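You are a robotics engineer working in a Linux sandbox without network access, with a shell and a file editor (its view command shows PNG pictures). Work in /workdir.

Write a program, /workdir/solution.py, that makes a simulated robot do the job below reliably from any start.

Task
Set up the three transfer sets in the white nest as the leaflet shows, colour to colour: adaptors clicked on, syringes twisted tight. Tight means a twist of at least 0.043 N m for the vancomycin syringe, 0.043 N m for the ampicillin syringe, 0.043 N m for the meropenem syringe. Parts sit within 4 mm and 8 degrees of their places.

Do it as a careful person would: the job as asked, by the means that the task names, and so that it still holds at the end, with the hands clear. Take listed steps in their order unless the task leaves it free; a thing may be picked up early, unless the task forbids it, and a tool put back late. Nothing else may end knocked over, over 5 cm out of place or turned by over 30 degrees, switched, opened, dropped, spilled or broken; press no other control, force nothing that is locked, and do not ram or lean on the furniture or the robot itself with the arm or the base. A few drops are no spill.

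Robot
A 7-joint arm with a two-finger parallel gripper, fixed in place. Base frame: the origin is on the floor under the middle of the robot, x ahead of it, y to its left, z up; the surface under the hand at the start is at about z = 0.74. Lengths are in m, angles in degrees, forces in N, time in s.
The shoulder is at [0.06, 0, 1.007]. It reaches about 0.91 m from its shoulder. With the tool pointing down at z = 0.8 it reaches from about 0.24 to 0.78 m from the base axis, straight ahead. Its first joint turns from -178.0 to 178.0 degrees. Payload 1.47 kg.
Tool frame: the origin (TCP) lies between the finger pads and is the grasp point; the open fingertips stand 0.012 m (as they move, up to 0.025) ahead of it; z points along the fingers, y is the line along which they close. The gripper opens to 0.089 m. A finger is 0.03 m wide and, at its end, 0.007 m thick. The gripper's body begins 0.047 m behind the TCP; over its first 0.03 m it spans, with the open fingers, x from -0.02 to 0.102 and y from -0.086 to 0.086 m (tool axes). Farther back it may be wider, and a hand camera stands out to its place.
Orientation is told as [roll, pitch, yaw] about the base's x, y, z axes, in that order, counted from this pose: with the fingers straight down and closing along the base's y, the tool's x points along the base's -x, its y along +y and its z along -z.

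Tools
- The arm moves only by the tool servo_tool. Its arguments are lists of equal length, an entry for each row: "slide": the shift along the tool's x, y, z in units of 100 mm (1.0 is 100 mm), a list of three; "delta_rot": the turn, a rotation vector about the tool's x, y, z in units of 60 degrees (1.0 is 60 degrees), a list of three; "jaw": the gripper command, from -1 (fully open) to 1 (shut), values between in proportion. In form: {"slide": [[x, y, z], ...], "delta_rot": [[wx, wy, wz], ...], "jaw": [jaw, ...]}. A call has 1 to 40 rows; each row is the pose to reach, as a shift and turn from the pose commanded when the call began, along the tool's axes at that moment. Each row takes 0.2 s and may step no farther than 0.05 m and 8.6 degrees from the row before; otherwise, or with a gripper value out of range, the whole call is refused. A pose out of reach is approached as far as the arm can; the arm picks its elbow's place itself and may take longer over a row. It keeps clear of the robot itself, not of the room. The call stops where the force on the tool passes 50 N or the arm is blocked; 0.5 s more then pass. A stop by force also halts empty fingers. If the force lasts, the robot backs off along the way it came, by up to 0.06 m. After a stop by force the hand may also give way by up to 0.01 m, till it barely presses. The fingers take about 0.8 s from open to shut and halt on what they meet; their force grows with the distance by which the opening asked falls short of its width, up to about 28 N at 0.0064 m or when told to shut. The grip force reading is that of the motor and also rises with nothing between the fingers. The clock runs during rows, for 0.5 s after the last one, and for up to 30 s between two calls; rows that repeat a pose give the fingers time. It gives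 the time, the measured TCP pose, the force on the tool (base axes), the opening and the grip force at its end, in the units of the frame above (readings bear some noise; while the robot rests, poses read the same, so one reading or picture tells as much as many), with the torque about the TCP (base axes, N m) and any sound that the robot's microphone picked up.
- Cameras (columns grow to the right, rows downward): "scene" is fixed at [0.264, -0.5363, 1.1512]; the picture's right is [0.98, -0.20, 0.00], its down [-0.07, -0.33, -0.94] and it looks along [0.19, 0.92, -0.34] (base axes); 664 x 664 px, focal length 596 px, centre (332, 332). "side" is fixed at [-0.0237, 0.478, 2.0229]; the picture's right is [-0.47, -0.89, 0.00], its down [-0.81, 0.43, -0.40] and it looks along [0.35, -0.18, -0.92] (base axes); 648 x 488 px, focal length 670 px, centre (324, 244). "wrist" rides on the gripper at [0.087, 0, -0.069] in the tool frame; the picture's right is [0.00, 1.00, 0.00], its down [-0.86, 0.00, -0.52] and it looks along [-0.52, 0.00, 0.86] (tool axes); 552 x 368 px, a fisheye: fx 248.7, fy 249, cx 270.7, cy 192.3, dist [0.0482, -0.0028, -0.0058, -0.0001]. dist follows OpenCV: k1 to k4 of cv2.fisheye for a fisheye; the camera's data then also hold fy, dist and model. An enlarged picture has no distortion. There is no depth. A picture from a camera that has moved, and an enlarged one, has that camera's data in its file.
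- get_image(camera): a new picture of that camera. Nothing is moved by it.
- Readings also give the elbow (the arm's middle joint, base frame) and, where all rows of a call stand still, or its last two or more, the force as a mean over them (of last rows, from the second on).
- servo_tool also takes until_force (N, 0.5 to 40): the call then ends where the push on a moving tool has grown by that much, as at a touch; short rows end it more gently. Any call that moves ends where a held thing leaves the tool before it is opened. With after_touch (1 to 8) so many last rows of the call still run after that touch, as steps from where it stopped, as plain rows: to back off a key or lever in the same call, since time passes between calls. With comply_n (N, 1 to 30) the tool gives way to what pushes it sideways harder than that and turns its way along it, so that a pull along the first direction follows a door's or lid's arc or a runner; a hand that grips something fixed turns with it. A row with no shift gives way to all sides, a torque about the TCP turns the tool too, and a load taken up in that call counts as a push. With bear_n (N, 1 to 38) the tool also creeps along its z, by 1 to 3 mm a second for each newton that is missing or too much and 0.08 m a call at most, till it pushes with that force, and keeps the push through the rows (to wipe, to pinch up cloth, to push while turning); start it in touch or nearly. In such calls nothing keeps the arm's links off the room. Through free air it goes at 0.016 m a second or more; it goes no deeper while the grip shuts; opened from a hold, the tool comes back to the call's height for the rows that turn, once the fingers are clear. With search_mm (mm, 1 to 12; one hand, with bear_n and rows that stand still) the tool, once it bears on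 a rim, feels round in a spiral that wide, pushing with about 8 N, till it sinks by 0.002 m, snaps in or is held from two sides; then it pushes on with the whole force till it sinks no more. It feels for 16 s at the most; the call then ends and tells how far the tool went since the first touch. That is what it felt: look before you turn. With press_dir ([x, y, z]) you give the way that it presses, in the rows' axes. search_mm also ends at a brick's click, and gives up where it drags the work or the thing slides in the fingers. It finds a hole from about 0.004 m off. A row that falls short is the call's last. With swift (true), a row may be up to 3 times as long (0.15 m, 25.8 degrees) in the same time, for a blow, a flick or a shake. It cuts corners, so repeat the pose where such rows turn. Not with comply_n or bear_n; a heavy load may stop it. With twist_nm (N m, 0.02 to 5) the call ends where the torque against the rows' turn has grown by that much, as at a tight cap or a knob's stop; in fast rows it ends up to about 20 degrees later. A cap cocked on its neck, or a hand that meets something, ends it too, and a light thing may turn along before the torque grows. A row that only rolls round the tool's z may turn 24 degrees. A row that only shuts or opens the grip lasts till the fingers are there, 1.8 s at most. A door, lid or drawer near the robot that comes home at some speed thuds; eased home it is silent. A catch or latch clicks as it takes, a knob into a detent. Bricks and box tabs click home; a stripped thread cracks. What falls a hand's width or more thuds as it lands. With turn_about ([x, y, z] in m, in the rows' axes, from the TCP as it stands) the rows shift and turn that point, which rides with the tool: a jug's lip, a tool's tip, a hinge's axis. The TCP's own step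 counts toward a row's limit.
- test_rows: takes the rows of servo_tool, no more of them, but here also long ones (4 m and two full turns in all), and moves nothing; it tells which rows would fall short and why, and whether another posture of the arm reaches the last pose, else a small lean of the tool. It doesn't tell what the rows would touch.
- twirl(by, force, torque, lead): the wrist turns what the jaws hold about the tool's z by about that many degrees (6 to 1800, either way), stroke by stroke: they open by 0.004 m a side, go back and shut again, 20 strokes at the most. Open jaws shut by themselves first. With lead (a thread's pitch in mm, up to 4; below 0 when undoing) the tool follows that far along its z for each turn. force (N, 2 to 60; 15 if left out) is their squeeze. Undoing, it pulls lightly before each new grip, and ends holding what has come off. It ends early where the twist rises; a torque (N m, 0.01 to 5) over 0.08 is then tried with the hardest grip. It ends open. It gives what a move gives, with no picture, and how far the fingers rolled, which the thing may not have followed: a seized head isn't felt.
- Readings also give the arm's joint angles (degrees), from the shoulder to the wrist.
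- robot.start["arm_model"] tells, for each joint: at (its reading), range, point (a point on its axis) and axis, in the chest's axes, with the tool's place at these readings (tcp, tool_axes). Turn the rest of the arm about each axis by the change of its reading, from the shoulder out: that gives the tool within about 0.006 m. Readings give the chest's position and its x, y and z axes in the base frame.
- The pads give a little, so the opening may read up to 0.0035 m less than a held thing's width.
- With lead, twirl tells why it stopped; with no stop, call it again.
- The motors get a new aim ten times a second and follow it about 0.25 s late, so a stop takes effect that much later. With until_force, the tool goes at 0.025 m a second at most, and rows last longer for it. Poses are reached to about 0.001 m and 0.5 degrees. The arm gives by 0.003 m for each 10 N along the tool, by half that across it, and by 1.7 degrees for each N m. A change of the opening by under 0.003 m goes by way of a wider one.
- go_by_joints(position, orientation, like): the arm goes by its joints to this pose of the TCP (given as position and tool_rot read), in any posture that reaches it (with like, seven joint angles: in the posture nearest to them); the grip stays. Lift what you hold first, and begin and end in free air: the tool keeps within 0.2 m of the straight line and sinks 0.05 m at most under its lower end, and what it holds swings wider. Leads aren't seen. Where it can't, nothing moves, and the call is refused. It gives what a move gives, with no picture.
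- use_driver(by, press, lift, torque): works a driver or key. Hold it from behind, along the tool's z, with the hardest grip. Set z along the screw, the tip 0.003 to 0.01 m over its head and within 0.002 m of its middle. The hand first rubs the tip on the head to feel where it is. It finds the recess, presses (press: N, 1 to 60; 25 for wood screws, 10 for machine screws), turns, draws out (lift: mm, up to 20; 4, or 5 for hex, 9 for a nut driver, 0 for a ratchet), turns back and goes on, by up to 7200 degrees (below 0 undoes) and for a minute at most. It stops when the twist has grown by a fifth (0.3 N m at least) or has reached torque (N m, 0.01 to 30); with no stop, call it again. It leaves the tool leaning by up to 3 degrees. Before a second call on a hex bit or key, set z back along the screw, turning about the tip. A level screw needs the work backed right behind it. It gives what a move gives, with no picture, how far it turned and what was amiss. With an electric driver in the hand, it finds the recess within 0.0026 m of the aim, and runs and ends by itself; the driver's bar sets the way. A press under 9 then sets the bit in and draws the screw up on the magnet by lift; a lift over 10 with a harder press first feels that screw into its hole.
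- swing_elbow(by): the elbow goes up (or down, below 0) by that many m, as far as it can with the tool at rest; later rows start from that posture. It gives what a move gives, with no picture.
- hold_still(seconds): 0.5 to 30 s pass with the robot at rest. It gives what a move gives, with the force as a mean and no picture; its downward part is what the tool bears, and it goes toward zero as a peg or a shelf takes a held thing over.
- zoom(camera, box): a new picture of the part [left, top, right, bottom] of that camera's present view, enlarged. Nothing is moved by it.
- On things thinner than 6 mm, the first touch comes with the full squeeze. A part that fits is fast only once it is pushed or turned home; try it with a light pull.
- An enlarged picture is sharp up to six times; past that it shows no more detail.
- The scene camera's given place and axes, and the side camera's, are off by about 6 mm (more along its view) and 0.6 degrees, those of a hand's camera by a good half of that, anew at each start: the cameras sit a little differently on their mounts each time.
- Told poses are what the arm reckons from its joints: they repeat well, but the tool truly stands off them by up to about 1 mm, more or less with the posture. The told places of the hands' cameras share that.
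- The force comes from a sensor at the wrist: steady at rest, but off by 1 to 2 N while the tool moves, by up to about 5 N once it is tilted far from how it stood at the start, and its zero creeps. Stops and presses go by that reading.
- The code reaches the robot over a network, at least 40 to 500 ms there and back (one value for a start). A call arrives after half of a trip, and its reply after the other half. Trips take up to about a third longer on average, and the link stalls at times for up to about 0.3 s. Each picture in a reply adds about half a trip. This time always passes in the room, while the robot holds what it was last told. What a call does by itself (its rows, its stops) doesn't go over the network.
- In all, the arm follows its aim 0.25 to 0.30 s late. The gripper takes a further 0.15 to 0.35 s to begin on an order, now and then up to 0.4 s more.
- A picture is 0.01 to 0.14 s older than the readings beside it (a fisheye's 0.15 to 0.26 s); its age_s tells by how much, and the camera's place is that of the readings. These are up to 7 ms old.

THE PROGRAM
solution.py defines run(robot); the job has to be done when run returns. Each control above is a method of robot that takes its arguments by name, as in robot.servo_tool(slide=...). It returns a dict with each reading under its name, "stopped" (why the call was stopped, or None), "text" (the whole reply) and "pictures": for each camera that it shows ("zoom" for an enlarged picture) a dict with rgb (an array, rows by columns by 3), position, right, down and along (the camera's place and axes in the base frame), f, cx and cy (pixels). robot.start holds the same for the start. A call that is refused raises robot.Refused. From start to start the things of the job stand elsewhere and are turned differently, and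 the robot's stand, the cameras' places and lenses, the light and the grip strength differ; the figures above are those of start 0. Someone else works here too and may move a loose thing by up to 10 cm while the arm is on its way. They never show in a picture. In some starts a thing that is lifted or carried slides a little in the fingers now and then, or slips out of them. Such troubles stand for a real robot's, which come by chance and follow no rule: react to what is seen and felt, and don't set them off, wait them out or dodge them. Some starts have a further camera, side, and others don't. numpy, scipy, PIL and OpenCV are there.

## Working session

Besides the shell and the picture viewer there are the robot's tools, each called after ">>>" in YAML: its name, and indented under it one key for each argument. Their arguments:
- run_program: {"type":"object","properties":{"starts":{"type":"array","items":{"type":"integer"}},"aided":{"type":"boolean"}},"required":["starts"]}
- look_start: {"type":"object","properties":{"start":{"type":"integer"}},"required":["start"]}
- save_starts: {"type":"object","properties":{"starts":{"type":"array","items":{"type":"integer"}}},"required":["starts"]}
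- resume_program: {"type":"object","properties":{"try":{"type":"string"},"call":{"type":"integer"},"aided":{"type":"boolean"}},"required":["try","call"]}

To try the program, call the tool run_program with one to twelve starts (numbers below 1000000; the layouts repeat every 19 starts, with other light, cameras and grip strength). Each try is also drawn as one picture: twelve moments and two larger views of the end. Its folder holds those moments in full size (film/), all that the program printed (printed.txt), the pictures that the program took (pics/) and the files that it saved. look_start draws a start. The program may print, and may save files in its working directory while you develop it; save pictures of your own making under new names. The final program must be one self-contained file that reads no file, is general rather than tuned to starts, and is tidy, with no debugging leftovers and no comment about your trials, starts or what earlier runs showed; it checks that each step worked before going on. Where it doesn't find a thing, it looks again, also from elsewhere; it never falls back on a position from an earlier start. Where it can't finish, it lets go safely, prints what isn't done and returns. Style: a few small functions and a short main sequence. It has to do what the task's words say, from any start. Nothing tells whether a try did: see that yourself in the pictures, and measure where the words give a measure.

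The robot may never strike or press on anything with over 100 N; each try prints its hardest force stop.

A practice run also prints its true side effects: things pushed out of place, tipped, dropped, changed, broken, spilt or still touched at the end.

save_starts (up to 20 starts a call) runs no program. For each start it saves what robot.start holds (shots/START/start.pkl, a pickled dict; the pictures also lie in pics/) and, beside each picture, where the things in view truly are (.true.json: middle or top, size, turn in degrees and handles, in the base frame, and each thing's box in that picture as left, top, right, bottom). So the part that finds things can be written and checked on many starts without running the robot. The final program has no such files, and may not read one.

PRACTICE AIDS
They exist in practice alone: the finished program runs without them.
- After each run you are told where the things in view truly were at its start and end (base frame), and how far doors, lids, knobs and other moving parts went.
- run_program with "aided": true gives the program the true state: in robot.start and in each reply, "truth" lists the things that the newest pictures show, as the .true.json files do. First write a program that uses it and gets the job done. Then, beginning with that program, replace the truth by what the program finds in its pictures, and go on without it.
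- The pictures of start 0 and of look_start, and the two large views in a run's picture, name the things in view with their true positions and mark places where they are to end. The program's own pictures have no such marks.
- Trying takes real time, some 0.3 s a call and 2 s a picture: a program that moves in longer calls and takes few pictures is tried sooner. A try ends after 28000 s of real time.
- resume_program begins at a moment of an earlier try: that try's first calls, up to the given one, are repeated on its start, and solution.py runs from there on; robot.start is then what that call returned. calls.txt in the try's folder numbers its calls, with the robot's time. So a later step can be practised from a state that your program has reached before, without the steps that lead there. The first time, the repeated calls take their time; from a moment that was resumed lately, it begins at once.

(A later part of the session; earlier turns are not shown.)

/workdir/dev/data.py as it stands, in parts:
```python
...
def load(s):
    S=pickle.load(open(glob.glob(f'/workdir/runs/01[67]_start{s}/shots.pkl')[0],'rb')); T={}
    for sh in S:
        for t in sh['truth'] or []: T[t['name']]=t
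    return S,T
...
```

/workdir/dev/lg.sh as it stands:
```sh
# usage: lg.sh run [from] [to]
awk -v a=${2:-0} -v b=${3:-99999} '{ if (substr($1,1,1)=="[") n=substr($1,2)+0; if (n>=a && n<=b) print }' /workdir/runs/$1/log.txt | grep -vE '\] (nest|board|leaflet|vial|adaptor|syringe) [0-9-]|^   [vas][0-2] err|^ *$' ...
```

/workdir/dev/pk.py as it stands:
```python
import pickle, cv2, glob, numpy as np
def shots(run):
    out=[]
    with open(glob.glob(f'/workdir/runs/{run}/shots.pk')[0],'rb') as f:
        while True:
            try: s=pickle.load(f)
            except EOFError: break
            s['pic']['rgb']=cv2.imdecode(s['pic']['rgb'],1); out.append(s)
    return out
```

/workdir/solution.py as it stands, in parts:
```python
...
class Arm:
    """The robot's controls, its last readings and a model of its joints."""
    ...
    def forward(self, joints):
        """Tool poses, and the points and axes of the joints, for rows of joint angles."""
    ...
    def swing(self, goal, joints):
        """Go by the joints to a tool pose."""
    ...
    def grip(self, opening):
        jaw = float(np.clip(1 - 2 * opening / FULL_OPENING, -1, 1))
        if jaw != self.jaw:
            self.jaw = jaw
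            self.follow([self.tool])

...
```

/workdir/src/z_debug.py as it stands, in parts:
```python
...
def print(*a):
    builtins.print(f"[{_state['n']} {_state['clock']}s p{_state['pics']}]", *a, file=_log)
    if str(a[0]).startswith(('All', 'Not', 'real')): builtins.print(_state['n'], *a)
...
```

```bash
cd /workdir; ls runs/027_start20; cat runs/027_start20/printed.txt | tail -20; sh dev/lg.sh 027_start20 | grep -nE "stroke|TEXT|INSPECT s|Looking|REACH|HOLD s|TAKEN s|gap" | cut -c1-220 | head -80
```

```text
calls.txt
film
film.png
log.txt
pics
printed.txt
shots.pk
solution.py
723 All three sets are fitted and tight.
723 real 2151 cpu 161
10:64 p19 Looking again: the blue vial can't be seated as it is held.
12:65 p19 Looking again: the arm did not arrive (the held thing left the tool; the commanded pose is now the measured one).
26:153 p45 touch gap -8.1946e-05
37:184 p54 touch gap -0.0003
48:216 p63 touch gap -0.0005
59:255 p72 touch gap 0.0011
73:292 p81 touch gap 0.0003
87:325 p90 touch gap 0.0003
95:344 p96 INSPECT s0 err [1.6 -0.1 -1.9] lean 0.4/0 yaw -1
98:352 p97 TAKEN s0 err [1.4 -0.1 -1.9] lean 0.1/0 yaw -0 w 0.0208 held [-0.0151 0. 0.0961] 169.8
100:355 p98 HOLD s0 err [-0.1 0.6 -0.6] lean 0.2/0 yaw 0 q [2.2 45.7 3.4 50.4 6.4 78.7 -60.2]
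101:358 p99 touch gap 3.1885e-05
102:359 p99 stroke 124 6 twist 0.023 [-1.2 -0.7 6.6] None [-0.1683 -0.5342 -0.1942]
105:371 p103 INSPECT s0 err [1.8 -1. -1.3] lean 0.5/1 yaw 0
106:377 p103 stroke 41 16 twist 0.046 [-0.7 -1.8 16.9] None [1.069 -0.9136 -0.3741]
107:387 p103 stroke 154 16 twist 0.127 [-1.4 -0.3 16.5] None [-0.0504 -0.5589 -0.3645]
108:389 p103 TEXT joint angles: [22.5, 63.1, -35.3, 20.7, 11.4, 97.4, 82.9] | out of reach, approached as far as the arm can: row 4 (row 4: the arm is stretched; short by 0.01 m and 0.0 degrees
109:390 p103 * servo_tool None None [0.0, 0.3, 0.3] REACH
110:397 p103 stroke 26 16 twist 0.024 [-1.1 -0.9 15.4] None [0.8156 -0.9677 -0.4589]
113:409 p107 INSPECT s0 err [1.4 -1. -1.8] lean 0.6/1 yaw 1
115:415 p109 INSPECT s1 err [1.9 -0.2 -1.7] lean 0.5/0 yaw -0
118:423 p110 TAKEN s1 err [2. 0.4 -1.6] lean 0.1/0 yaw 0 w 0.0208 held [-0.0146 0. 0.0953] 170.1
120:427 p111 HOLD s1 err [0.1 1.4 0.5] lean 0.4/0 yaw -0 q [-2.9 45.3 0.2 50.4 9.7 83.2 -82.6]
122:433 p113 HOLD s1 err [-0.2 1.1 -0.1] lean 0.1/1 yaw -0 q [-3.1 43.9 0.5 58.4 10.1 76.5 -83.9]
123:433 p113 touch gap 0.0028
124:433 p113 TEXT mean force: [-2.33, 1.23, 7.92] | joint angles: [-3.4, 43.6, 1.2, 59.4, 9.4, 75.5, -83.1] | the tool went since the first touch: [-0.0002, -0.0001, -0.0006]
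125:435 p113 search gap 0.0009 [0.0009 -0.0005]
126:436 p113 stroke 169 6 twist 0.083 [-1.4 0.7 4.4] None [-0.0778 0.6978 -0.6959]
129:448 p117 INSPECT s1 err [1.6 -1.7 -1.8] lean 1.3/1 yaw 1
130:454 p117 stroke 12 16 twist 0.028 [-1.2 -1.8 16.6] None [1.2105 -1.5352 -0.3009]
131:463 p117 stroke 169 16 twist 0.054 [-2. 0.4 15.5] None [0.08 0.0735 -1.173]
132:472 p117 stroke 11 16 twist 0.012 [-0.7 -0.5 16.2] None [1.3878 -0.3001 -0.3606]
133:481 p117 stroke 169 16 twist 0.168 [-3. 0.2 16.2] None [-0.4758 -0.0941 -0.38]
134:490 p117 stroke 11 16 twist 0.111 [-0.6 -0.4 16.4] None [1.2459 -0.8852 -0.164]
137:502 p121 INSPECT s1 err [1.6 -1.6 -1.4] lean 0.4/1 yaw 0
140:514 p125 Looking again: the red syringe is not where it was thought to be.
149:593 p151 INSPECT s2 err [2. 0.4 -2.3] lean 89.9/90 yaw 1
151:599 p153 INSPECT s2 err [2.1 0.4 -2.4] lean 89.7/90 yaw 1
154:608 p154 TAKEN s2 err [0.7 1. -1.3] lean 89.3/90 yaw 1 w 0.0208 held [0.0257 0. 0.0115] 69.7
156:612 p155 HOLD s2 err [-0.4 -0.8 -1.8] lean 90.0/91 yaw -0 q [2.1 28.3 0. 100. 0.9 72. 1.5]
159:626 p157 INSPECT s2 err [2.5 0.3 -1.2] lean 90.2/90 yaw 0
163:634 p158 TAKEN s2 err [2.5 -0.3 -1.5] lean 90.2/90 yaw 0 w 0.0208 held [0.0516 0. 0.0418] 110.1
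165:638 p159 HOLD s2 err [2.1 0.3 1.7] lean 0.6/0 yaw -5 q [-11. 16.4 2.1 117.5 139.6 28.5 29.1]
167:646 p161 HOLD s2 err [3.1 -0.6 1.9] lean 0.5/0 yaw -5 q [-11.1 20.3 1.3 117.9 141.7 32.2 25.9]
168:646 p161 touch gap 0.0019
169:646 p161 TEXT mean force: [0.02, 0.2, 5.9] | joint angles: [-11.4, 20.7, 1.1, 118.2, 140.4, 34.1, 25.8] | the tool went since the first touch: [-0.0003, -0.0003, -0.001]
170:648 p161 search gap 0.0009 [0.0006 0.0002]
171:649 p161 stroke 0 6 twist 0.041 [-0.1 -1. 6.] None [0.9969 0.2964 -0.1763]
174:662 p165 INSPECT s2 err [1.1 -1.6 -1.4] lean 0.5/0 yaw 0
175:668 p165 stroke 21 16 twist 0.003 [-3.3 -1. 15.9] None [-1.3694 -1.5952 -0.301]
176:676 p165 stroke 180 16 twist -0.001 [-2.4 0.7 16.6] None [-0.7224 0.6799 -1.399]
177:685 p165 stroke 180 16 twist 0.019 [-2.6 0.6 16.5] None [-0.6066 0.4369 -1.1968]
178:694 p165 stroke 180 16 twist 0.1 [-3.3 0.4 16.7] None [-0.7965 -0.2788 -0.7928]
181:706 p169 INSPECT s2 err [0.9 -1.4 -1.8] lean 0.4/0 yaw 1
184:714 p173 INSPECT s0 err [1.2 -1.6 -1.7] lean 0.2/1 yaw 1
187:722 p177 INSPECT s1 err [1.5 -1.4 -1.6] lean 0.4/1 yaw 0
```

```bash
cd /workdir; sh dev/lg.sh 027_start31 | cut -c1-260 | head -70; grep -h REFUSED runs/02[3-7]*/log.txt | cut -c1-420 | sort | uniq | head -40
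```

```text
50 p16 nest support 0.94
50 p16 moved nest err [0.7 0.6] yaw 0.2 at [0.616 0.088]
50 p16 NEST nest err [0.7 0.6] yaw 0.2 at [0.616 0.088]
50 p16 SURVEY mount [0.0031 0.0001 -0.0037 -0.0017 -0.0008 0.0049] nest [0.6167 0.0886] -112.8 [0.616, 0.088, 0.755] -113.0 
56 p18 backing ('vial', 0) 0.84
56 p18 INSPECT v0 err [1. 0.8 -0.1] lean 0.2/0
56 p18 grasp ('vial', 0) 0.05 (0, 0.042)
60 p19 hover 0.87
64 p19 TAKEN v0 err [2. -0.1 0.4] lean 0.2/0 w 0.0416 held [-0.0003 0. 0.0562] 179.8
67 p20 in hand 0.85 [-0.2 -0. 1.1] -0.0
67 p20 HOLD v0 err [0.9 0.8 1.4] lean 0.3/0 q [14.7 33. 0. 89.9 0.2 56.6 2.2]
70 p21 touch gap 0.0012
81 p25 nest votes 1110 1021 1189 [0.5 -0.3]
81 p25 backing ('vial', 0) 0.83
81 p25 INSPECT v0 err [1.5 0.1 0.4] lean 0.2/0
87 p27 backing ('vial', 1) 0.79
87 p27 INSPECT v1 err [0.7 0.7 -0.1] lean 9.6/9
87 p27 grasp ('vial', 1) 0.1 (0, 0.042)
92 p28 hover 0.83
96 p28 TAKEN v1 err [0.4 0.7 -0.2] lean 9.4/9 w 0.0416 held [0.0002 0. 0.056] 180.0
101 p29 in hand 0.85 [-0.2 0.1 0.1] 359.9
101 p29 HOLD v1 err [0.2 0.3 0.1] lean 0.2/0 q [8.3 25.4 0.4 101.7 -0.1 53. -12.4]
105 p30 touch gap 5.6468e-05
116 p34 nest votes 1019 1002 1097 [0.2 -0.3]
116 p34 backing ('vial', 1) 0.81
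116 p34 INSPECT v1 err [1.2 -0.1 0.3] lean 0.1/0
122 p36 backing ('vial', 2) 0.77
122 p36 INSPECT v2 err [0.5 0.4 0.8] lean 0.3/0
122 p36 grasp ('vial', 2) 1.91 (45, 0.042)
126 p37 hover 0.68
130 p37 TAKEN v2 err [0.2 0.5 0.5] lean 0.5/0 w 0.042 held [-0.0309 0. 0.0436] 134.9
131 p37 REFUSED go_by_joints it found no way there; nothing moved {'position': array([0.584, 0.018, 0.854]), 'orientation': array([0. , 45.058, 174.901]), 'like': array([-1.266, 11.635, 0. 
131 p37 Looking again: it found no way there; nothing moved.
131 p37 REFUSED go_by_joints it found no way there; nothing moved {'position': array([0.531, 0.183, 0.853]), 'orientation': array([0. , 45.058, -165.]), 'like': array([28.133, 12.278, 0. , 
131 p37 Looking again: it found no way there; nothing moved.
131 p37 REFUSED go_by_joints it found no way there; nothing moved {'position': array([0.531, 0.183, 0.853]), 'orientation': array([0. , 45.058, -165.]), 'like': array([28.133, 12.278, 0. , 
131 p37 Looking again: it found no way there; nothing moved.
131 p37 REFUSED go_by_joints it found no way there; nothing moved {'position': array([0.531, 0.183, 0.853]), 'orientation': array([0. , 45.058, -165.]), 'like': array([28.133, 12.278, 0. , 
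131 p37 Looking again: it found no way there; nothing moved.
131 p37 REFUSED go_by_joints it found no way there; nothing moved {'position': array([0.531, 0.183, 0.853]), 'orientation': array([0. , 45.058, -165.]), 'like': array([28.133, 12.278, 0. , 
131 p37 Looking again: it found no way there; nothing moved.
131 p37 REFUSED go_by_joints it found no way there; nothing moved {'position': array([0.531, 0.183, 0.853]), 'orientation': array([0. , 45.058, -165.]), 'like': array([28.133, 12.278, 0. , 
131 p37 Looking again: it found no way there; nothing moved.
131 p37 REFUSED go_by_joints it found no way there; nothing moved {'position': array([0.531, 0.183, 0.853]), 'orientation': array([0. , 45.058, -165.]), 'like': array([28.133, 12.278, 0. , 
134 p37 Not done: red vial, blue adaptor, green adaptor, red adaptor, blue syringe, green syringe, red syringe
134 p37 real 432 cpu 46
[10 11.4s p3]      REFUSED go_by_joints it found no way there; nothing moved {'position': array([-0.193,  0.347,  1.06 ]), 'orientation': array([  0.   ,  50.   , -53.891]), 'like': array([126.116, -38.67 ,   0.   , 159.324,  -0.049,   9.35 ,   0.054])} from [ 83.2 -38.6   0.6 159.5   0.7   9.   -0.3] [0.1077 0.4275 1.0597]
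[131 211.9s p37]      REFUSED go_by_joints it found no way there; nothing moved {'position': array([0.531, 0.183, 0.853]), 'orientation': array([   0.   ,   45.058, -165.   ]), 'like': array([ 28.133,  12.278,   0.   , 151.865,  18.904, -29.796,  -7.186])} from [  2.9 -11.   -3.7 112.   -0.9  79.1 150.6] [ 0.4821 -0.0096  1.068 ]
[131 211.9s p37]      REFUSED go_by_joints it found no way there; nothing moved {'position': array([0.584, 0.018, 0.854]), 'orientation': array([  0.   ,  45.058, 174.901]), 'like': array([  -1.266,   11.635,    0.   ,  127.554, -147.084,    4.981,  149.9  ])} from [  2.9 -11.   -3.7 112.   -0.9  79.1 150.6] [ 0.4821 -0.0096  1.068 ]
[23 24.3s p8]      REFUSED go_by_joints it found no way there; nothing moved {'position': array([-0.232,  0.316,  1.06 ]), 'orientation': array([  0.   ,  50.   , -47.309]), 'like': array([132.698, -38.67 ,   0.   , 159.324,  -0.049,   9.35 ,   0.054])} from [108.2 -38.8   0.6 159.5   2.    9.4  -1.7] [-0.0767  0.4068  1.0598]
[24 24.3s p9]      REFUSED go_by_joints it found no way there; nothing moved {'position': array([-0.365, -0.067,  1.06 ]), 'orientation': array([ 0.   , 50.   ,  9.016]), 'like': array([-170.978,  -38.67 ,    0.   ,  159.324,   -0.049,    9.35 ,    0.054])} from [108.2 -38.8   0.6 159.5   2.    9.4  -1.7] [-0.0767  0.4068  1.0598]
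[25 24.3s p10]      REFUSED go_by_joints it found no way there; nothing moved {'position': array([-0.335,  0.17 ,  1.06 ]), 'orientation': array([  0.   ,  50.   , -23.309]), 'like': array([156.698, -38.67 ,   0.   , 159.324,  -0.049,   9.35 ,   0.054])} from [108.2 -38.8   0.6 159.5   2.    9.4  -1.7] [-0.0767  0.4068  1.0598]
[26 24.3s p11]      REFUSED go_by_joints it found no way there; nothing moved {'position': array([-0.362,  0.081,  1.06 ]), 'orientation': array([  0.   ,  50.   , -10.923]), 'like': array([169.083, -38.67 ,   0.   , 159.324,  -0.049,   9.35 ,   0.054])} from [108.2 -38.8   0.6 159.5   2.    9.4  -1.7] [-0.0767  0.4068  1.0598]
[27 24.3s p12]      REFUSED go_by_joints it found no way there; nothing moved {'position': array([-0.335,  0.17 ,  1.06 ]), 'orientation': array([  0.   ,  50.   , -23.309]), 'like': array([156.698, -38.67 ,   0.   , 159.324,  -0.049,   9.35 ,   0.054])} from [108.2 -38.8   0.6 159.5   2.    9.4  -1.7] [-0.0767  0.4068  1.0598]
[28 24.3s p13]      REFUSED go_by_joints it found no way there; nothing moved {'position': array([-0.365, -0.065,  1.06 ]), 'orientation': array([ 0.   , 50.   ,  8.753]), 'like': array([-171.24 ,  -38.67 ,    0.   ,  159.324,   -0.049,    9.35 ,    0.054])} from [108.2 -38.8   0.6 159.5   2.    9.4  -1.7] [-0.0767  0.4068  1.0598]
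```

```bash
cd /workdir; head -5 runs/027_start20/calls.txt | cut -c1-400; sed -n 358,402p runs/027_start20/calls.txt | cut -c1-200; cd dev; python3 - <<'E'
from pk import shots
for r in ['027_start20','027_start28','027_start33','027_start21']:
    last={}
    print(r)
    for s in shots(r):
        for t in s['truth'] or []:
            if 'syringe' in t['name'] or 'adaptor' in t['name']:
                v=(t['centre'][2],round(t['yaw']))
                if t['centre'][2]>0.82 and last.get(t['name'])!=v: print('  ',s['n'],t['name'],v, t['tilt'])
                last[t['name']]=v
E
```

```text
1 1.1 s hold_still
2 2.2 s servo_tool
3 2.3 s get_image
4 6.1 s go_by_joints
5 8.0 s servo_tool
358 594.9 s servo_tool
359 600.2 s servo_tool
360 602.5 s servo_tool
361 603.7 s servo_tool
362 605.4 s servo_tool
363 606.9 s servo_tool
364 608.8 s go_by_joints
365 610.0 s hold_still
366 610.1 s zoom
367 610.3 s zoom
368 614.8 s go_by_joints
369 615.9 s hold_still
370 616.0 s zoom
371 616.3 s zoom
372 618.6 s servo_tool
373 620.8 s go_by_joints
374 622.0 s servo_tool
375 624.3 s servo_tool
376 626.3 s servo_tool
377 629.4 s servo_tool
378 631.7 s servo_tool
379 632.9 s servo_tool
380 634.6 s servo_tool
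381 636.0 s servo_tool
382 637.2 s go_by_joints
383 640.1 s go_by_joints
384 641.3 s servo_tool
385 643.8 s servo_tool
386 645.3 s servo_tool
387 651.2 s servo_tool
388 653.4 s servo_tool
389 654.7 s servo_tool
390 656.2 s servo_tool
391 657.5 s servo_tool
392 660.3 s go_by_joints
393 663.1 s go_by_joints
394 664.4 s servo_tool
395 666.9 s servo_tool
396 668.9 s servo_tool
397 671.6 s servo_tool
398 673.9 s servo_tool
399 675.1 s servo_tool
400 676.8 s servo_tool
401 678.1 s servo_tool
402 680.4 s go_by_joints
027_start20
   251 blue vial adaptor (0.873, -132) 1
   251 meropenem syringe (0.901, 29) 29
   252 meropenem syringe (0.901, 28) 29
   263 blue vial adaptor (0.832, -133) 0
   263 meropenem syringe (0.913, -52) 29
   264 meropenem syringe (0.913, -48) 28
   267 meropenem syringe (0.949, 106) 47
   289 green vial adaptor (0.873, -122) 1
   300 green vial adaptor (0.832, -122) 1
   322 red vial adaptor (0.874, -170) 0
   333 red vial adaptor (0.832, -171) 0
   355 vancomycin syringe (0.94, 64) 0
   366 blue vial adaptor (0.832, -134) 1
   366 vancomycin syringe (0.902, -60) 1
   404 vancomycin syringe (0.901, 79) 1
   427 ampicillin syringe (0.939, 79) 0
   433 green vial adaptor (0.835, -122) 1
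   433 ampicillin syringe (0.906, 79) 1
   443 green vial adaptor (0.832, -123) 1
   443 ampicillin syringe (0.902, -90) 1
   497 green vial adaptor (0.832, 148) 1
   497 ampicillin syringe (0.9, -101) 1
   638 meropenem syringe (0.938, 98) 0
   646 meropenem syringe (0.903, 98) 0
   657 red vial adaptor (0.832, -165) 0
   657 meropenem syringe (0.903, 99) 0
   701 red vial adaptor (0.832, 81) 0
   701 meropenem syringe (0.9, -101) 0
027_start28
   168 blue vial adaptor (0.873, -74) 0
   169 blue vial adaptor (0.872, -74) 0
   179 blue vial adaptor (0.832, -75) 1
   202 red vial adaptor (0.873, 124) 0
   216 red vial adaptor (0.832, 124) 1
   240 green vial adaptor (0.873, -164) 0
   254 green vial adaptor (0.832, -164) 1
   276 vancomycin syringe (0.942, -171) 0
   287 blue vial adaptor (0.832, -76) 0
   287 vancomycin syringe (0.903, 155) 0
   385 blue vial adaptor (0.832, -134) 1
   385 vancomycin syringe (0.9, 39) 1
   407 meropenem syringe (0.939, 24) 0
   418 red vial adaptor (0.832, 123) 0
   418 meropenem syringe (0.902, -141) 0
   445 red vial adaptor (0.832, 49) 0
   445 meropenem syringe (0.9, -141) 0
   468 ampicillin syringe (0.939, 23) 0
   481 green vial adaptor (0.832, -166) 0
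   481 ampicillin syringe (0.902, -142) 0
   508 green vial adaptor (0.832, 121) 0
   508 ampicillin syringe (0.9, -141) 0
027_start33
   177 blue vial adaptor (0.874, 156) 0
   191 blue vial adaptor (0.832, 156) 1
   215 green vial adaptor (0.874, 56) 0
   229 green vial adaptor (0.832, 57) 1
   254 red vial adaptor (0.874, 23) 0
   266 red vial adaptor (0.832, 24) 0
   288 vancomycin syringe (0.939, -121) 0
   302 vancomycin syringe (0.903, -169) 0
   386 blue vial adaptor (0.832, 66) 0
   386 vancomycin syringe (0.9, 60) 0
   408 meropenem syringe (0.939, 75) 0
   420 meropenem syringe (0.903, 59) 1
   478 red vial adaptor (0.832, -81) 0
   478 meropenem syringe (0.9, -120) 0
   500 ampicillin syringe (0.939, -106) 0
   514 ampicillin syringe (0.903, -121) 1
   575 green vial adaptor (0.832, -48) 0
   575 ampicillin syringe (0.9, 60) 0
027_start21
   170 blue vial adaptor (0.873, 28) 0
   182 blue vial adaptor (0.832, 27) 1
   205 red vial adaptor (0.873, -128) 0
   218 red vial adaptor (0.832, -127) 1
   241 green vial adaptor (0.873, -82) 0
   255 green vial adaptor (0.832, -82) 1
   278 meropenem syringe (0.938, 166) 0
   292 red vial adaptor (0.832, -126) 0
   292 meropenem syringe (0.903, 61) 0
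   319 red vial adaptor (0.832, -141) 1
   319 meropenem syringe (0.9, 61) 1
   342 ampicillin syringe (0.938, 16) 0
   356 green vial adaptor (0.832, -83) 0
   356 ampicillin syringe (0.902, -120) 0
   383 green vial adaptor (0.832, -127) 1
   383 ampicillin syringe (0.9, -119) 1
   405 vancomycin syringe (0.938, -164) 0
   418 blue vial adaptor (0.832, 26) 0
   418 vancomycin syringe (0.902, 61) 0
   445 blue vial adaptor (0.832, -18) 1
   445 vancomycin syringe (0.9, 61) 1
```

```bash
cd /workdir; cp -r src dev/src_v4; cat src/[a-e]_*.py > solution.py; cat >> solution.py <<'E'

def run(robot):
    np.set_printoptions(precision=3, suppress=True, linewidth=200)
    arm = Arm(robot); arm.grip(0.042)
    def go(q, tag):
        q = np.array(q, float); goal = arm.forward(q[None])[0][0]
        try:
            arm.swing(goal, q); print(tag, 'ok', goal[:3, 3], q, '->', arm.joints); return True
        except Trouble as e:
            print(tag, 'REFUSED', goal[:3, 3], q, e)
            step = np.linalg.inv(arm.tool) @ goal
            r = robot.test_rows(slide=[(step[:3, 3] / 0.1).tolist()], delta_rot=[(Rotation.from_matrix(step[:3, :3]).as_rotvec(degrees=True) / 60).tolist()], jaw=[arm.jaw])
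            print('    ', r['text'][:600].replace('\n', ' | '))
            return False
    for q7 in (150.6, 0):
        for q in ([-1.266, 11.635, 0, 127.554, -147.084, 4.981, 149.9], [-1.266, 11.635, 0, 127.554, 32.9, -4.981, -30.1], [28.133, 12.278, 0, 151.865, 18.904, -29.796, -7.186],
                  [-50, 12.278, 0, 151.865, 18.904, -29.796, -7.186], [-50, 11.635, 0, 127.554, 32.9, -4.981, -30.1], [-50, 0, 0, 127.554, 32.9, -4.981, -30.1]):
            q = list(q); q[0] -= 0
            go([q[0], -11, 0, 112, 0, 79, q7], 'fold')
            go(q, '  goal')
    go([-50, -11, 0, 112, 0, 79, 0], 'fold')
E
python3 - <<'E'
import pickle,numpy as np
s=pickle.load(open('/workdir/shots/0/start.pkl','rb'))
print(s['arm_model']); print(s['text'][:1500])
E
cat shots/0/pics/*side*.true.json 2>/dev/null | head -c 1500
```

```text
{'at': [74.24, -32.77, -38.04, 117.71, -19.53, 89.31, -138.79], 'range': [[-175.0, 175.0], [-116.0, 118.0], [-175.0, 175.0], [-3.0, 181.0], [-175.0, 175.0], [-95.0, 178.0], [-175.0, 175.0]], 'point': [[0.06, 0.0, 0.0], [0.06, 0.0, 0.0], [0.0169, -0.1526, 0.2464], [0.0575, -0.1279, 0.2688], [0.3331, 0.0787, 0.3371], [0.3331, 0.0787, 0.3371], [0.3902, 0.1286, 0.24]], 'axis': [[0.0, 0.0, 1.0], [-0.9624, 0.2716, 0.0], [-0.147, -0.5208, 0.8409], [-0.6172, 0.7126, 0.3335], [0.7526, 0.6583, -0.0137], [-0.6584, 0.7527, -0.0008], [-0.0007, -0.0017, -1.0]], 'slides': [False, False, False, False, False, False, False], 'tcp': [0.3901, 0.1284, 0.0902], 'tool_axes': [[-1.0, 0.0006, 0.0007], [0.0006, 1.0, -0.0017], [-0.0007, -0.0017, -1.0]]}
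clock: 0.0
position: [0.3901, 0.1286, 1.0972]
tool_rot: [-0.1, 0.0, 0.0]
force: [0.0, 0.0, 0.0]
moment: [0.0, 0.0, 0.0]
gripper_width: 0.0887
grasp_force: 0.1
joint angles: [74.2, -32.8, -38.0, 117.7, -19.5, 89.3, -138.8]
elbow: [0.058, -0.1281, 1.2761]
chest position: [0.0001, 0.0001, 1.007]
chest axes: [[1.0, 0.0004, 0.0], [-0.0004, 1.0, 0.0], [0.0, 0.0, 1.0]]
{"time_s": 0.0, "things": [{"name": "vial nest", "centre": [0.468, 0.022, 0.755], "size": [0.23, 0.084, 0.031], "yaw": -176.0, "tilt": 0, "foot_top_z": [0.74, 0.771], "box": [370, 171, 453, 260]}, {"name": "open vancomycin vial", "centre": [0.429, 0.159, 0.776], "size": [0.042, 0.042, 0.073], "yaw": -133.0, "tilt": 0, "foot_top_z": [0.74, 0.813], "box": [348, 233, 370, 261]}, {"name": "open ampicillin vial", "centre": [0.428, 0.531, 0.776], "size": [0.042, 0.042, 0.073], "yaw": -113.0, "tilt": 0, "foot_top_z": [0.74, 0.813], "box": [179, 316, 205, 344]}, {"name": "open meropenem vial", "centre": [0.551, 0.163, 0.776], "size": [0.042, 0.042, 0.073], "yaw": -167.0, "tilt": 0, "foot_top_z": [0.74, 0.813], "box": [319, 187, 339, 215]}, {"name": "blue vial adaptor", "centre": [0.333, 0.262, 0.758], "size": [0.029, 0.029, 0.037], "yaw": -158.0, "tilt": 0, "foot_top_z": [0.74, 0.777], "box": [330, 305, 344, 321]}, {"name": "vancomycin syringe", "centre": [0.625, 0.53, 0.797], "size": [0.036, 0.021, 0.114], "yaw": 11.0, "tilt": 0, "foot_top_z": [0.74, 0.854], "box": [136, 223, 161, 255]}, {"name": "green vial adaptor", "centre": [0.422, 0.423, 0.764], "size": [0.029, 0.029, 0.037], "yaw": 21.0, "tilt": 0, "foot_top_z": [0.746, 0.783], "box": [237, 302, 252, 318]}, {"name": "ampicillin syringe", "centre": [0.717, 0.473, 0.797], "size": [0.036, 0.021, 0.114], "yaw": -167.0, "tilt": 0, "foot_top_z": [0.74, 0.854], "box": [146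, 175, 169, 209]}, {"name": "red vial adaptor", "centre": [0.6
```

>>> run_program:
  starts: [31]
  aided: true

```text
start 31: the program ran to its end; ended at 92 s after 27 calls; force stops 0; side effects: none; picture: runs/028_start31/film.png
truly, at the start (base frame, m): vial nest middle [0.616, 0.088, 0.755], turned -113.0 degrees; open vancomycin vial middle [0.469, 0.191, 0.776], turned 12.0 degrees; open ampicillin vial middle [0.631, 0.294, 0.779], turned -164.0 degrees; open meropenem vial middle [0.658, 0.602, 0.776], turned 112.0 degrees; blue vial adaptor middle [0.423, 0.46, 0.758], turned -65.0 degrees; vancomycin syringe middle [0.569, 0.263, 0.797], turned 97.0 degrees; green vial adaptor middle [0.554, 0.573, 0.758], turned 142.0 degrees; ampicillin syringe middle [0.397, 0.292, 0.797], turned 11.0 degrees; red vial adaptor middle [0.515, 0.367, 0.764], turned 21.0 degrees; meropenem syringe middle [0.413, 0.349, 0.797], turned 118.0 degrees; transfer set board middle [0.57, 0.425, 0.763], turned -90.0 degrees
truly, at the end (base frame, m): vial nest middle [0.616, 0.088, 0.755], turned -113.0 degrees; open vancomycin vial middle [0.469, 0.191, 0.776], turned 12.0 degrees; open ampicillin vial middle [0.631, 0.294, 0.779], turned -164.0 degrees; open meropenem vial middle [0.658, 0.602, 0.776], turned 112.0 degrees; blue vial adaptor middle [0.423, 0.46, 0.758], turned -65.0 degrees; vancomycin syringe middle [0.569, 0.263, 0.797], turned 97.0 degrees; green vial adaptor middle [0.554, 0.573, 0.758], turned 142.0 degrees; ampicillin syringe middle [0.397, 0.292, 0.797], turned 11.0 degrees; red vial adaptor middle [0.515, 0.367, 0.764], turned 21.0 degrees; meropenem syringe middle [0.413, 0.349, 0.797], turned 118.0 degrees
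 17.5 -29.3  -6.1]
fold ok [ 0.332 -0.324  1.068] [-50.  -11.    0.  112.    0.   79.  150.6] -> [-46.9 -11.1  -2.7 112.1  -0.7  78.8 151.2]
  goal ok [ 0.336 -0.423  0.853] [-50.     12.278   0.    151.865  18.904 -29.796  -7.186] -> [-46.5  12.4  -4.  152.1  16.9 -30.   -5.3]
fold ok [ 0.332 -0.324  1.068] [-50.  -11.    0.  112.    0.   79.  150.6] -> [-48.7 -11.   -1.2 112.   -0.1  78.9 150.5]
  goal ok [ 0.413 -0.502  0.947] [-50.     11.635   0.    127.554  32.9    -4.981 -30.1  ] -> [-52.   11.5   1.1 128.2  26.2  -5.1 -24.3]
fold ok [ 0.332 -0.324  1.068] [-50.  -11.    0.  112.    0.   79.  150.6] -> [-52.5 -11.2   2.3 112.2   0.3  78.7 150.3]
  goal ok [ 0.412 -0.502  1.071] [-50.      0.      0.    127.554  32.9    -4.981 -30.1  ] -> [-39.2   0.  -10.8 127.5  33.2  -4.9 -30.5]
fold ok [ 0.483 -0.009  1.068] [ -1.266 -11.      0.    112.      0.     79.      0.   ] -> [ -1.8 -11.2   0.6 112.3   0.1  78.7   0.1]
  goal ok [0.584 0.018 0.854] [  -1.266   11.635    0.     127.554 -147.084    4.981  149.9  ] -> [  -2.8   11.7    1.4  127.7 -145.7    5.3  148.4]
fold ok [ 0.483 -0.009  1.068] [ -1.266 -11.      0.    112.      0.     79.      0.   ] -> [ -2.3 -11.    1.1 112.1   0.   78.8  -0.1]
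  goal ok [ 0.67  -0.066  0.947] [ -1.266  11.635   0.    127.554  32.9    -4.981 -30.1  ] -> [ -3.   11.5   1.1 128.   28.3  -4.8 -26.4]
fold ok [0.433 0.199 1.068] [ 28.133 -11.      0.    112.      0.     79.      0.   ] -> [ 29.4 -11.1  -1.1 112.2  -0.2  78.8   0.3]
  goal ok [0.531 0.183 0.853] [ 28.133  12.278   0.    151.865  18.904 -29.796  -7.186] -> [ 30.   12.1  -2.6 151.9  16.9 -29.2  -5.4]
fold ok [ 0.332 -0.324  1.068] [-50. -11.   0. 112.   0.  79.   0.] -> [-46.6 -11.2  -3.1 112.2  -0.6  78.8   0.3]
  goal ok [ 0.336 -0.423  0.853] [-50.     12.278   0.    151.865  18.904 -29.796  -7.186] -> [-49.8  12.3   0.  151.7  19.3 -29.8  -7.7]
fold ok [ 0.332 -0.324  1.068] [-50. -11.   0. 112.   0.  79.   0.] -> [-46.2 -11.2  -3.5 112.2  -0.7  78.8   0.6]
  goal ok [ 0.413 -0.502  0.947] [-50.     11.635   0.    127.554  32.9    -4.981 -30.1  ] -> [-49.2  11.7  -0.5 127.2  35.6  -4.5 -32.4]
fold ok [ 0.332 -0.324  1.068] [-50. -11.   0. 112.   0.  79.   0.] -> [-46.9 -11.3  -2.8 112.3  -0.5  78.7   0.7]
  goal ok [ 0.412 -0.502  1.071] [-50.      0.      0.    127.554  32.9    -4.981 -30.1  ] -> [-42.2   0.1  -7.4 127.4  35.6  -4.9 -32.5]
fold ok [ 0.332 -0.324  1.068] [-50. -11.   0. 112.   0.  79.   0.] -> [-44.2 -11.1  -5.4 112.1  -0.9  78.8   0.7]
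```

```bash
cd /workdir; cut -c1-330 runs/028_start31/printed.txt | head -24
```

```text
fold ok [ 0.483 -0.009  1.068] [ -1.266 -11.      0.    112.      0.     79.    150.6  ] -> [ -0.7 -10.7  -0.6 111.7   0.   79.2 150.6]
  goal ok [0.584 0.018 0.854] [  -1.266   11.635    0.     127.554 -147.084    4.981  149.9  ] -> [  -2.6   11.7    1.3  127.5 -147.1    5.   149.8]
fold ok [ 0.483 -0.009  1.068] [ -1.266 -11.      0.    112.      0.     79.    150.6  ] -> [ -3.8 -11.1   2.3 112.2   0.4  78.8 150.3]
  goal ok [ 0.67  -0.066  0.947] [ -1.266  11.635   0.    127.554  32.9    -4.981 -30.1  ] -> [ -5.3  11.6   3.4 128.1  27.4  -5.4 -25.6]
fold ok [0.433 0.199 1.068] [ 28.133 -11.      0.    112.      0.     79.    150.6  ] -> [ 25.4 -10.9   2.5 111.9   0.5  79.1 150. ]
  goal ok [0.531 0.183 0.853] [ 28.133  12.278   0.    151.865  18.904 -29.796  -7.186] -> [ 30.3  12.2  -2.7 151.9  17.5 -29.3  -6.1]
fold ok [ 0.332 -0.324  1.068] [-50.  -11.    0.  112.    0.   79.  150.6] -> [-46.9 -11.1  -2.7 112.1  -0.7  78.8 151.2]
  goal ok [ 0.336 -0.423  0.853] [-50.     12.278   0.    151.865  18.904 -29.796  -7.186] -> [-46.5  12.4  -4.  152.1  16.9 -30.   -5.3]
fold ok [ 0.332 -0.324  1.068] [-50.  -11.    0.  112.    0.   79.  150.6] -> [-48.7 -11.   -1.2 112.   -0.1  78.9 150.5]
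  goal ok [ 0.413 -0.502  0.947] [-50.     11.635   0.    127.554  32.9    -4.981 -30.1  ] -> [-52.   11.5   1.1 128.2  26.2  -5.1 -24.3]
fold ok [ 0.332 -0.324  1.068] [-50.  -11.    0.  112.    0.   79.  150.6] -> [-52.5 -11.2   2.3 112.2   0.3  78.7 150.3]
  goal ok [ 0.412 -0.502  1.071] [-50.      0.      0.    127.554  32.9    -4.981 -30.1  ] -> [-39.2   0.  -10.8 127.5  33.2  -4.9 -30.5]
fold ok [ 0.483 -0.009  1.068] [ -1.266 -11.      0.    112.      0.     79.      0.   ] -> [ -1.8 -11.2   0.6 112.3   0.1  78.7   0.1]
  goal ok [0.584 0.018 0.854] [  -1.266   11.635    0.     127.554 -147.084    4.981  149.9  ] -> [  -2.8   11.7    1.4  127.7 -145.7    5.3  148.4]
fold ok [ 0.483 -0.009  1.068] [ -1.266 -11.      0.    112.      0.     79.      0.   ] -> [ -2.3 -11.    1.1 112.1   0.   78.8  -0.1]
  goal ok [ 0.67  -0.066  0.947] [ -1.266  11.635   0.    127.554  32.9    -4.981 -30.1  ] -> [ -3.   11.5   1.1 128.   28.3  -4.8 -26.4]
fold ok [0.433 0.199 1.068] [ 28.133 -11.      0.    112.      0.     79.      0.   ] -> [ 29.4 -11.1  -1.1 112.2  -0.2  78.8   0.3]
  goal ok [0.531 0.183 0.853] [ 28.133  12.278   0.    151.865  18.904 -29.796  -7.186] -> [ 30.   12.1  -2.6 151.9  16.9 -29.2  -5.4]
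fold ok [ 0.332 -0.324  1.068] [-50. -11.   0. 112.   0.  79.   0.] -> [-46.6 -11.2  -3.1 112.2  -0.6  78.8   0.3]
  goal ok [ 0.336 -0.423  0.853] [-50.     12.278   0.    151.865  18.904 -29.796  -7.186] -> [-49.8  12.3   0.  151.7  19.3 -29.8  -7.7]
fold ok [ 0.332 -0.324  1.068] [-50. -11.   0. 112.   0.  79.   0.] -> [-46.2 -11.2  -3.5 112.2  -0.7  78.8   0.6]
  goal ok [ 0.413 -0.502  0.947] [-50.     11.635   0.    127.554  32.9    -4.981 -30.1  ] -> [-49.2  11.7  -0.5 127.2  35.6  -4.5 -32.4]
fold ok [ 0.332 -0.324  1.068] [-50. -11.   0. 112.   0.  79.   0.] -> [-46.9 -11.3  -2.8 112.3  -0.5  78.7   0.7]
  goal ok [ 0.412 -0.502  1.071] [-50.      0.      0.    127.554  32.9    -4.981 -30.1  ] -> [-42.2   0.1  -7.4 127.4  35.6  -4.9 -32.5]
```

```bash
cd /workdir; ls shots | tr '\n' ' '; sed -n 126,134p runs/027_start31/calls.txt; cat src/[a-e]_*.py > solution.py; cat >> solution.py <<'E'

def run(robot):
    import pickle
    np.set_printoptions(precision=3, suppress=True, linewidth=200)
    s0 = pickle.load(open('/workdir/shots/31/start.pkl', 'rb'))
    class R:
        start = s0; Refused = robot.Refused
        def __getattr__(s, n): return getattr(robot, n)
    arm = Arm(R()); arm.jaw = 1.0
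    print(arm.joints, arm.opening)
    def go(q, tag):
        q = np.array(q, float); goal = arm.forward(q[None])[0][0]
        try:
            arm.swing(goal, q); print(tag, 'ok', goal[:3, 3], q, '->', arm.joints, arm.opening); return True
        except Trouble as e:
            print(tag, 'REFUSED', goal[:3, 3], q, e)
            return False
    for q7 in (150.6, 0):
        for q in ([-1.266, 11.635, 0, 127.554, -147.084, 4.981, 149.9], [28.133, 12.278, 0, 151.865, 18.904, -29.796, -7.186],
                  [-50, 12.278, 0, 151.865, 18.904, -29.796, -7.186], [-50, 11.635, 0, 127.554, -147.084, 4.981, 149.9], [-50, 11.635, 0, 127.554, 32.9, -4.981, -30.1]):
            fold = np.array([q[0], -11, 0, 112, 0, 79, q7])
            go(fold, 'fold')
            if not go(q, '  goal'):
                go((fold + q) / 2, '     half'); go(q, '     rest')
    go([-50, -11, 0, 112, 0, 79, 0], 'fold')
E
```

```text
0 1 10 11 12 13 14 15 16 17 18 19 2 20 21 22 23 24 25 26 27 28 29 3 30 31 32 33 34 35 36 37 4 5 6 7 8 9 126 199.8 s zoom
127 201.2 s servo_tool
128 203.7 s servo_tool
129 205.9 s servo_tool
130 207.4 s servo_tool
131 211.9 s go_by_joints
132 238.7 s servo_tool
133 240.0 s servo_tool
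134 241.6 s servo_tool
```

>>> save_starts:
  starts: [31]

```text
shots/31: start.pkl, pics/000_scene.true.json, pics/000_wrist.true.json, pics/000_side.true.json
```

>>> resume_program:
  try: "027_start31"
  call: 131
  aided: true

```text
start 31: the program ran to its end; ended at 272 s after 38 calls; force stops 0; side effects: dock vial2 is still touched; picture: runs/030_start31/film.png
truly, at the start (base frame, m): vial nest middle [0.616, 0.088, 0.755], turned -113.0 degrees; open vancomycin vial middle [0.469, 0.191, 0.776], turned 12.0 degrees; open ampicillin vial middle [0.631, 0.294, 0.779], turned -164.0 degrees; open meropenem vial middle [0.658, 0.602, 0.776], turned 112.0 degrees; blue vial adaptor middle [0.423, 0.46, 0.758], turned -65.0 degrees; vancomycin syringe middle [0.569, 0.263, 0.797], turned 97.0 degrees; green vial adaptor middle [0.554, 0.573, 0.758], turned 142.0 degrees; ampicillin syringe middle [0.397, 0.292, 0.797], turned 11.0 degrees; red vial adaptor middle [0.515, 0.367, 0.764], turned 21.0 degrees; meropenem syringe middle [0.413, 0.349, 0.797], turned 118.0 degrees; transfer set board middle [0.57, 0.425, 0.763], turned -90.0 degrees
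truly, at the end (base frame, m): vial nest middle [0.616, 0.088, 0.755], turned -113.0 degrees; open vancomycin vial middle [0.65, 0.155, 0.787], turned 20.0 degrees; open ampicillin vial middle [0.622, 0.086, 0.787], turned 172.0 degrees; open meropenem vial middle [0.328, -0.32, 1.051], turned 21.0 degrees; blue vial adaptor middle [0.423, 0.46, 0.758], turned -65.0 degrees; vancomycin syringe middle [0.569, 0.263, 0.797], turned 97.0 degrees; green vial adaptor middle [0.554, 0.573, 0.758], turned 142.0 degrees; ampicillin syringe middle [0.397, 0.292, 0.797], turned 11.0 degrees; red vial adaptor middle [0.515, 0.367, 0.764], turned 21.0 degrees; meropenem syringe middle [0.413, 0.349, 0.797], turned 118.0 degrees
0.   ] -> [ -1.8 -11.    0.5 112.1   0.1  78.9   0. ] 0.042
  goal REFUSED [0.584 0.018 0.854] [  -1.266   11.635    0.     127.554 -147.084    4.981  149.9  ] it found no way there; nothing moved
     half ok [ 0.634 -0.117  1.051] [ -1.266   0.317   0.    119.777 -73.542  41.99   74.95 ] -> [ -4.7   0.5   3.5 119.6 -73.3  42.   75. ] 0.042
     rest ok [0.584 0.018 0.854] [  -1.266   11.635    0.     127.554 -147.084    4.981  149.9  ] -> [  -5.4   11.7    4.1  128.  -145.9    5.8  148.1] 0.042
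fold REFUSED [0.433 0.199 1.068] [ 28.133 -11.      0.    112.      0.     79.      0.   ] it found no way there; nothing moved
  goal REFUSED [0.531 0.183 0.853] [ 28.133  12.278   0.    151.865  18.904 -29.796  -7.186] it found no way there; nothing moved
     half ok [0.522 0.253 0.927] [ 28.133   0.639   0.    131.933   9.452  24.602  -3.593] -> [ 13.7   0.8  14.3 131.7   9.   24.8  -3.3] 0.042
     rest ok [0.531 0.183 0.853] [ 28.133  12.278   0.    151.865  18.904 -29.796  -7.186] -> [ 27.7  12.6   0.3 151.9  18.4 -30.2  -7.1] 0.042
fold ok [ 0.332 -0.324  1.068] [-50. -11.   0. 112.   0.  79.   0.] -> [-47.1 -11.   -2.7 112.1  -0.3  78.9   0.4] 0.042
  goal REFUSED [ 0.336 -0.423  0.853] [-50.     12.278   0.    151.865  18.904 -29.796  -7.186] it found no way there; nothing moved
     half ok [ 0.403 -0.4    0.927] [-50.      0.639   0.    131.933   9.452  24.602  -3.593] -> [-45.6   0.6  -4.4 132.    9.9  24.5  -4.1] 0.042
     rest ok [ 0.336 -0.423  0.853] [-50.     12.278   0.    151.865  18.904 -29.796  -7.186] -> [-50.6  12.3   0.5 151.8  19.1 -29.5  -7.7] 0.042
fold REFUSED [ 0.332 -0.324  1.068] [-50. -11.   0. 112.   0.  79.   0.] it found no way there; nothing moved
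  goal REFUSED [ 0.419 -0.382  0.854] [ -50.      11.635    0.     127.554 -147.084    4.981  149.9  ] it found no way there; nothing moved
     half REFUSED [ 0.351 -0.509  1.051] [-50.      0.317   0.    119.777 -73.542  41.99   74.95 ] it found no way there; nothing moved
     rest REFUSED [ 0.419 -0.382  0.854] [ -50.      11.635    0.     127.554 -147.084    4.981  149.9  ] it found no way there; nothing moved
fold REFUSED [ 0.332 -0.324  1.068] [-50. -11.   0. 112.   0.  79.   0.] it found no way there; nothing moved
  goal ok [ 0.413 -0.502  0.947] [-50.     11.635   0.    127.554  32.9    -4.981 -30.1  ] -> [-50.7  11.7   0.6 127.5  31.5  -4.8 -29.1] 0.042
fold ok [ 0.332 -0.324  1.068] [-50. -11.   0. 112.   0.  79.   0.] -> [-45.1 -11.1  -4.5 112.   -0.8  78.9   0.9] 0.042
```

```bash
cd /workdir; cut -c1-200 runs/030_start31/printed.txt | head -24; ls runs | tail -3; head -c 600 runs/029*/printed.txt
```

```text
[  2.9 -11.1  -3.7 111.9  -0.9  79.2 150.6] 0.042
fold ok [ 0.483 -0.009  1.068] [ -1.266 -11.      0.    112.      0.     79.    150.6  ] -> [  2.9 -11.   -3.7 112.   -0.9  79.1 151.1] 0.042
  goal REFUSED [0.584 0.018 0.854] [  -1.266   11.635    0.     127.554 -147.084    4.981  149.9  ] it found no way there; nothing moved
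     half ok [ 0.634 -0.117  1.051] [ -1.266   0.317   0.    119.777 -73.542  41.99  150.25 ] -> [  1.8   0.3  -3.2 119.8 -73.2  41.9 149.8] 0.042
     rest ok [0.584 0.018 0.854] [  -1.266   11.635    0.     127.554 -147.084    4.981  149.9  ] -> [  -4.3   11.6    2.8  127.7 -146.5    5.   148.7] 0.042
fold REFUSED [0.433 0.199 1.068] [ 28.133 -11.      0.    112.      0.     79.    150.6  ] it found no way there; nothing moved
  goal REFUSED [0.531 0.183 0.853] [ 28.133  12.278   0.    151.865  18.904 -29.796  -7.186] it found no way there; nothing moved
     half ok [0.522 0.253 0.927] [ 28.133   0.639   0.    131.933   9.452  24.602  71.707] -> [ 14.    0.7  14.1 131.9   8.3  24.7  72.8] 0.042
     rest REFUSED [0.531 0.183 0.853] [ 28.133  12.278   0.    151.865  18.904 -29.796  -7.186] it found no way there; nothing moved
fold ok [ 0.332 -0.324  1.068] [-50.  -11.    0.  112.    0.   79.  150.6] -> [-48.5 -10.9  -1.2 112.   -0.2  79.  151.1] 0.042
  goal REFUSED [ 0.336 -0.423  0.853] [-50.     12.278   0.    151.865  18.904 -29.796  -7.186] it found no way there; nothing moved
     half ok [ 0.403 -0.4    0.927] [-50.      0.639   0.    131.933   9.452  24.602  71.707] -> [-45.1   0.7  -4.9 132.    8.9  24.3  72.4] 0.042
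     rest REFUSED [ 0.336 -0.423  0.853] [-50.     12.278   0.    151.865  18.904 -29.796  -7.186] it found no way there; nothing moved
fold ok [ 0.332 -0.324  1.068] [-50.  -11.    0.  112.    0.   79.  150.6] -> [-50.3 -10.9   0.3 111.8   0.1  79.1 150.5] 0.042
  goal REFUSED [ 0.419 -0.382  0.854] [ -50.      11.635    0.     127.554 -147.084    4.981  149.9  ] it found no way there; nothing moved
     half ok [ 0.351 -0.509  1.051] [-50.      0.317   0.    119.777 -73.542  41.99  150.25 ] -> [-49.4   0.5  -0.6 119.7 -73.7  42.  150.6] 0.042
     rest ok [ 0.419 -0.382  0.854] [ -50.      11.635    0.     127.554 -147.084    4.981  149.9  ] -> [ -52.7   11.5    2.5  128.  -144.8    5.6  147.2] 0.042
fold REFUSED [ 0.332 -0.324  1.068] [-50.  -11.    0.  112.    0.   79.  150.6] it found no way there; nothing moved
  goal ok [ 0.413 -0.502  0.947] [-50.     11.635   0.    127.554  32.9    -4.981 -30.1  ] -> [-52.6  11.6   2.1 127.9  28.4  -5.3 -26.5] 0.042
fold ok [ 0.483 -0.009  1.068] [ -1.266 -11.      0.    112.      0.     79.      0.   ] -> [ -1.8 -11.    0.5 112.1   0.1  78.9   0. ] 0.042
  goal REFUSED [0.584 0.018 0.854] [  -1.266   11.635    0.     127.554 -147.084    4.981  149.9  ] it found no way there; nothing moved
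     half ok [ 0.634 -0.117  1.051] [ -1.266   0.317   0.    119.777 -73.542  41.99   74.95 ] -> [ -4.7   0.5   3.5 119.6 -73.3  42.   75. ] 0.042
     rest ok [0.584 0.018 0.854] [  -1.266   11.635    0.     127.554 -147.084    4.981  149.9  ] -> [  -5.4   11.7    4.1  128.  -145.9    5.8  148.1] 0.042
fold REFUSED [0.433 0.199 1.068] [ 28.133 -11.      0.    112.      0.     79.      0.   ] it found no way there; nothing moved
027_start37
028_start31
030_start31head: cannot open 'runs/029*/printed.txt' for reading: No such file or directory
```

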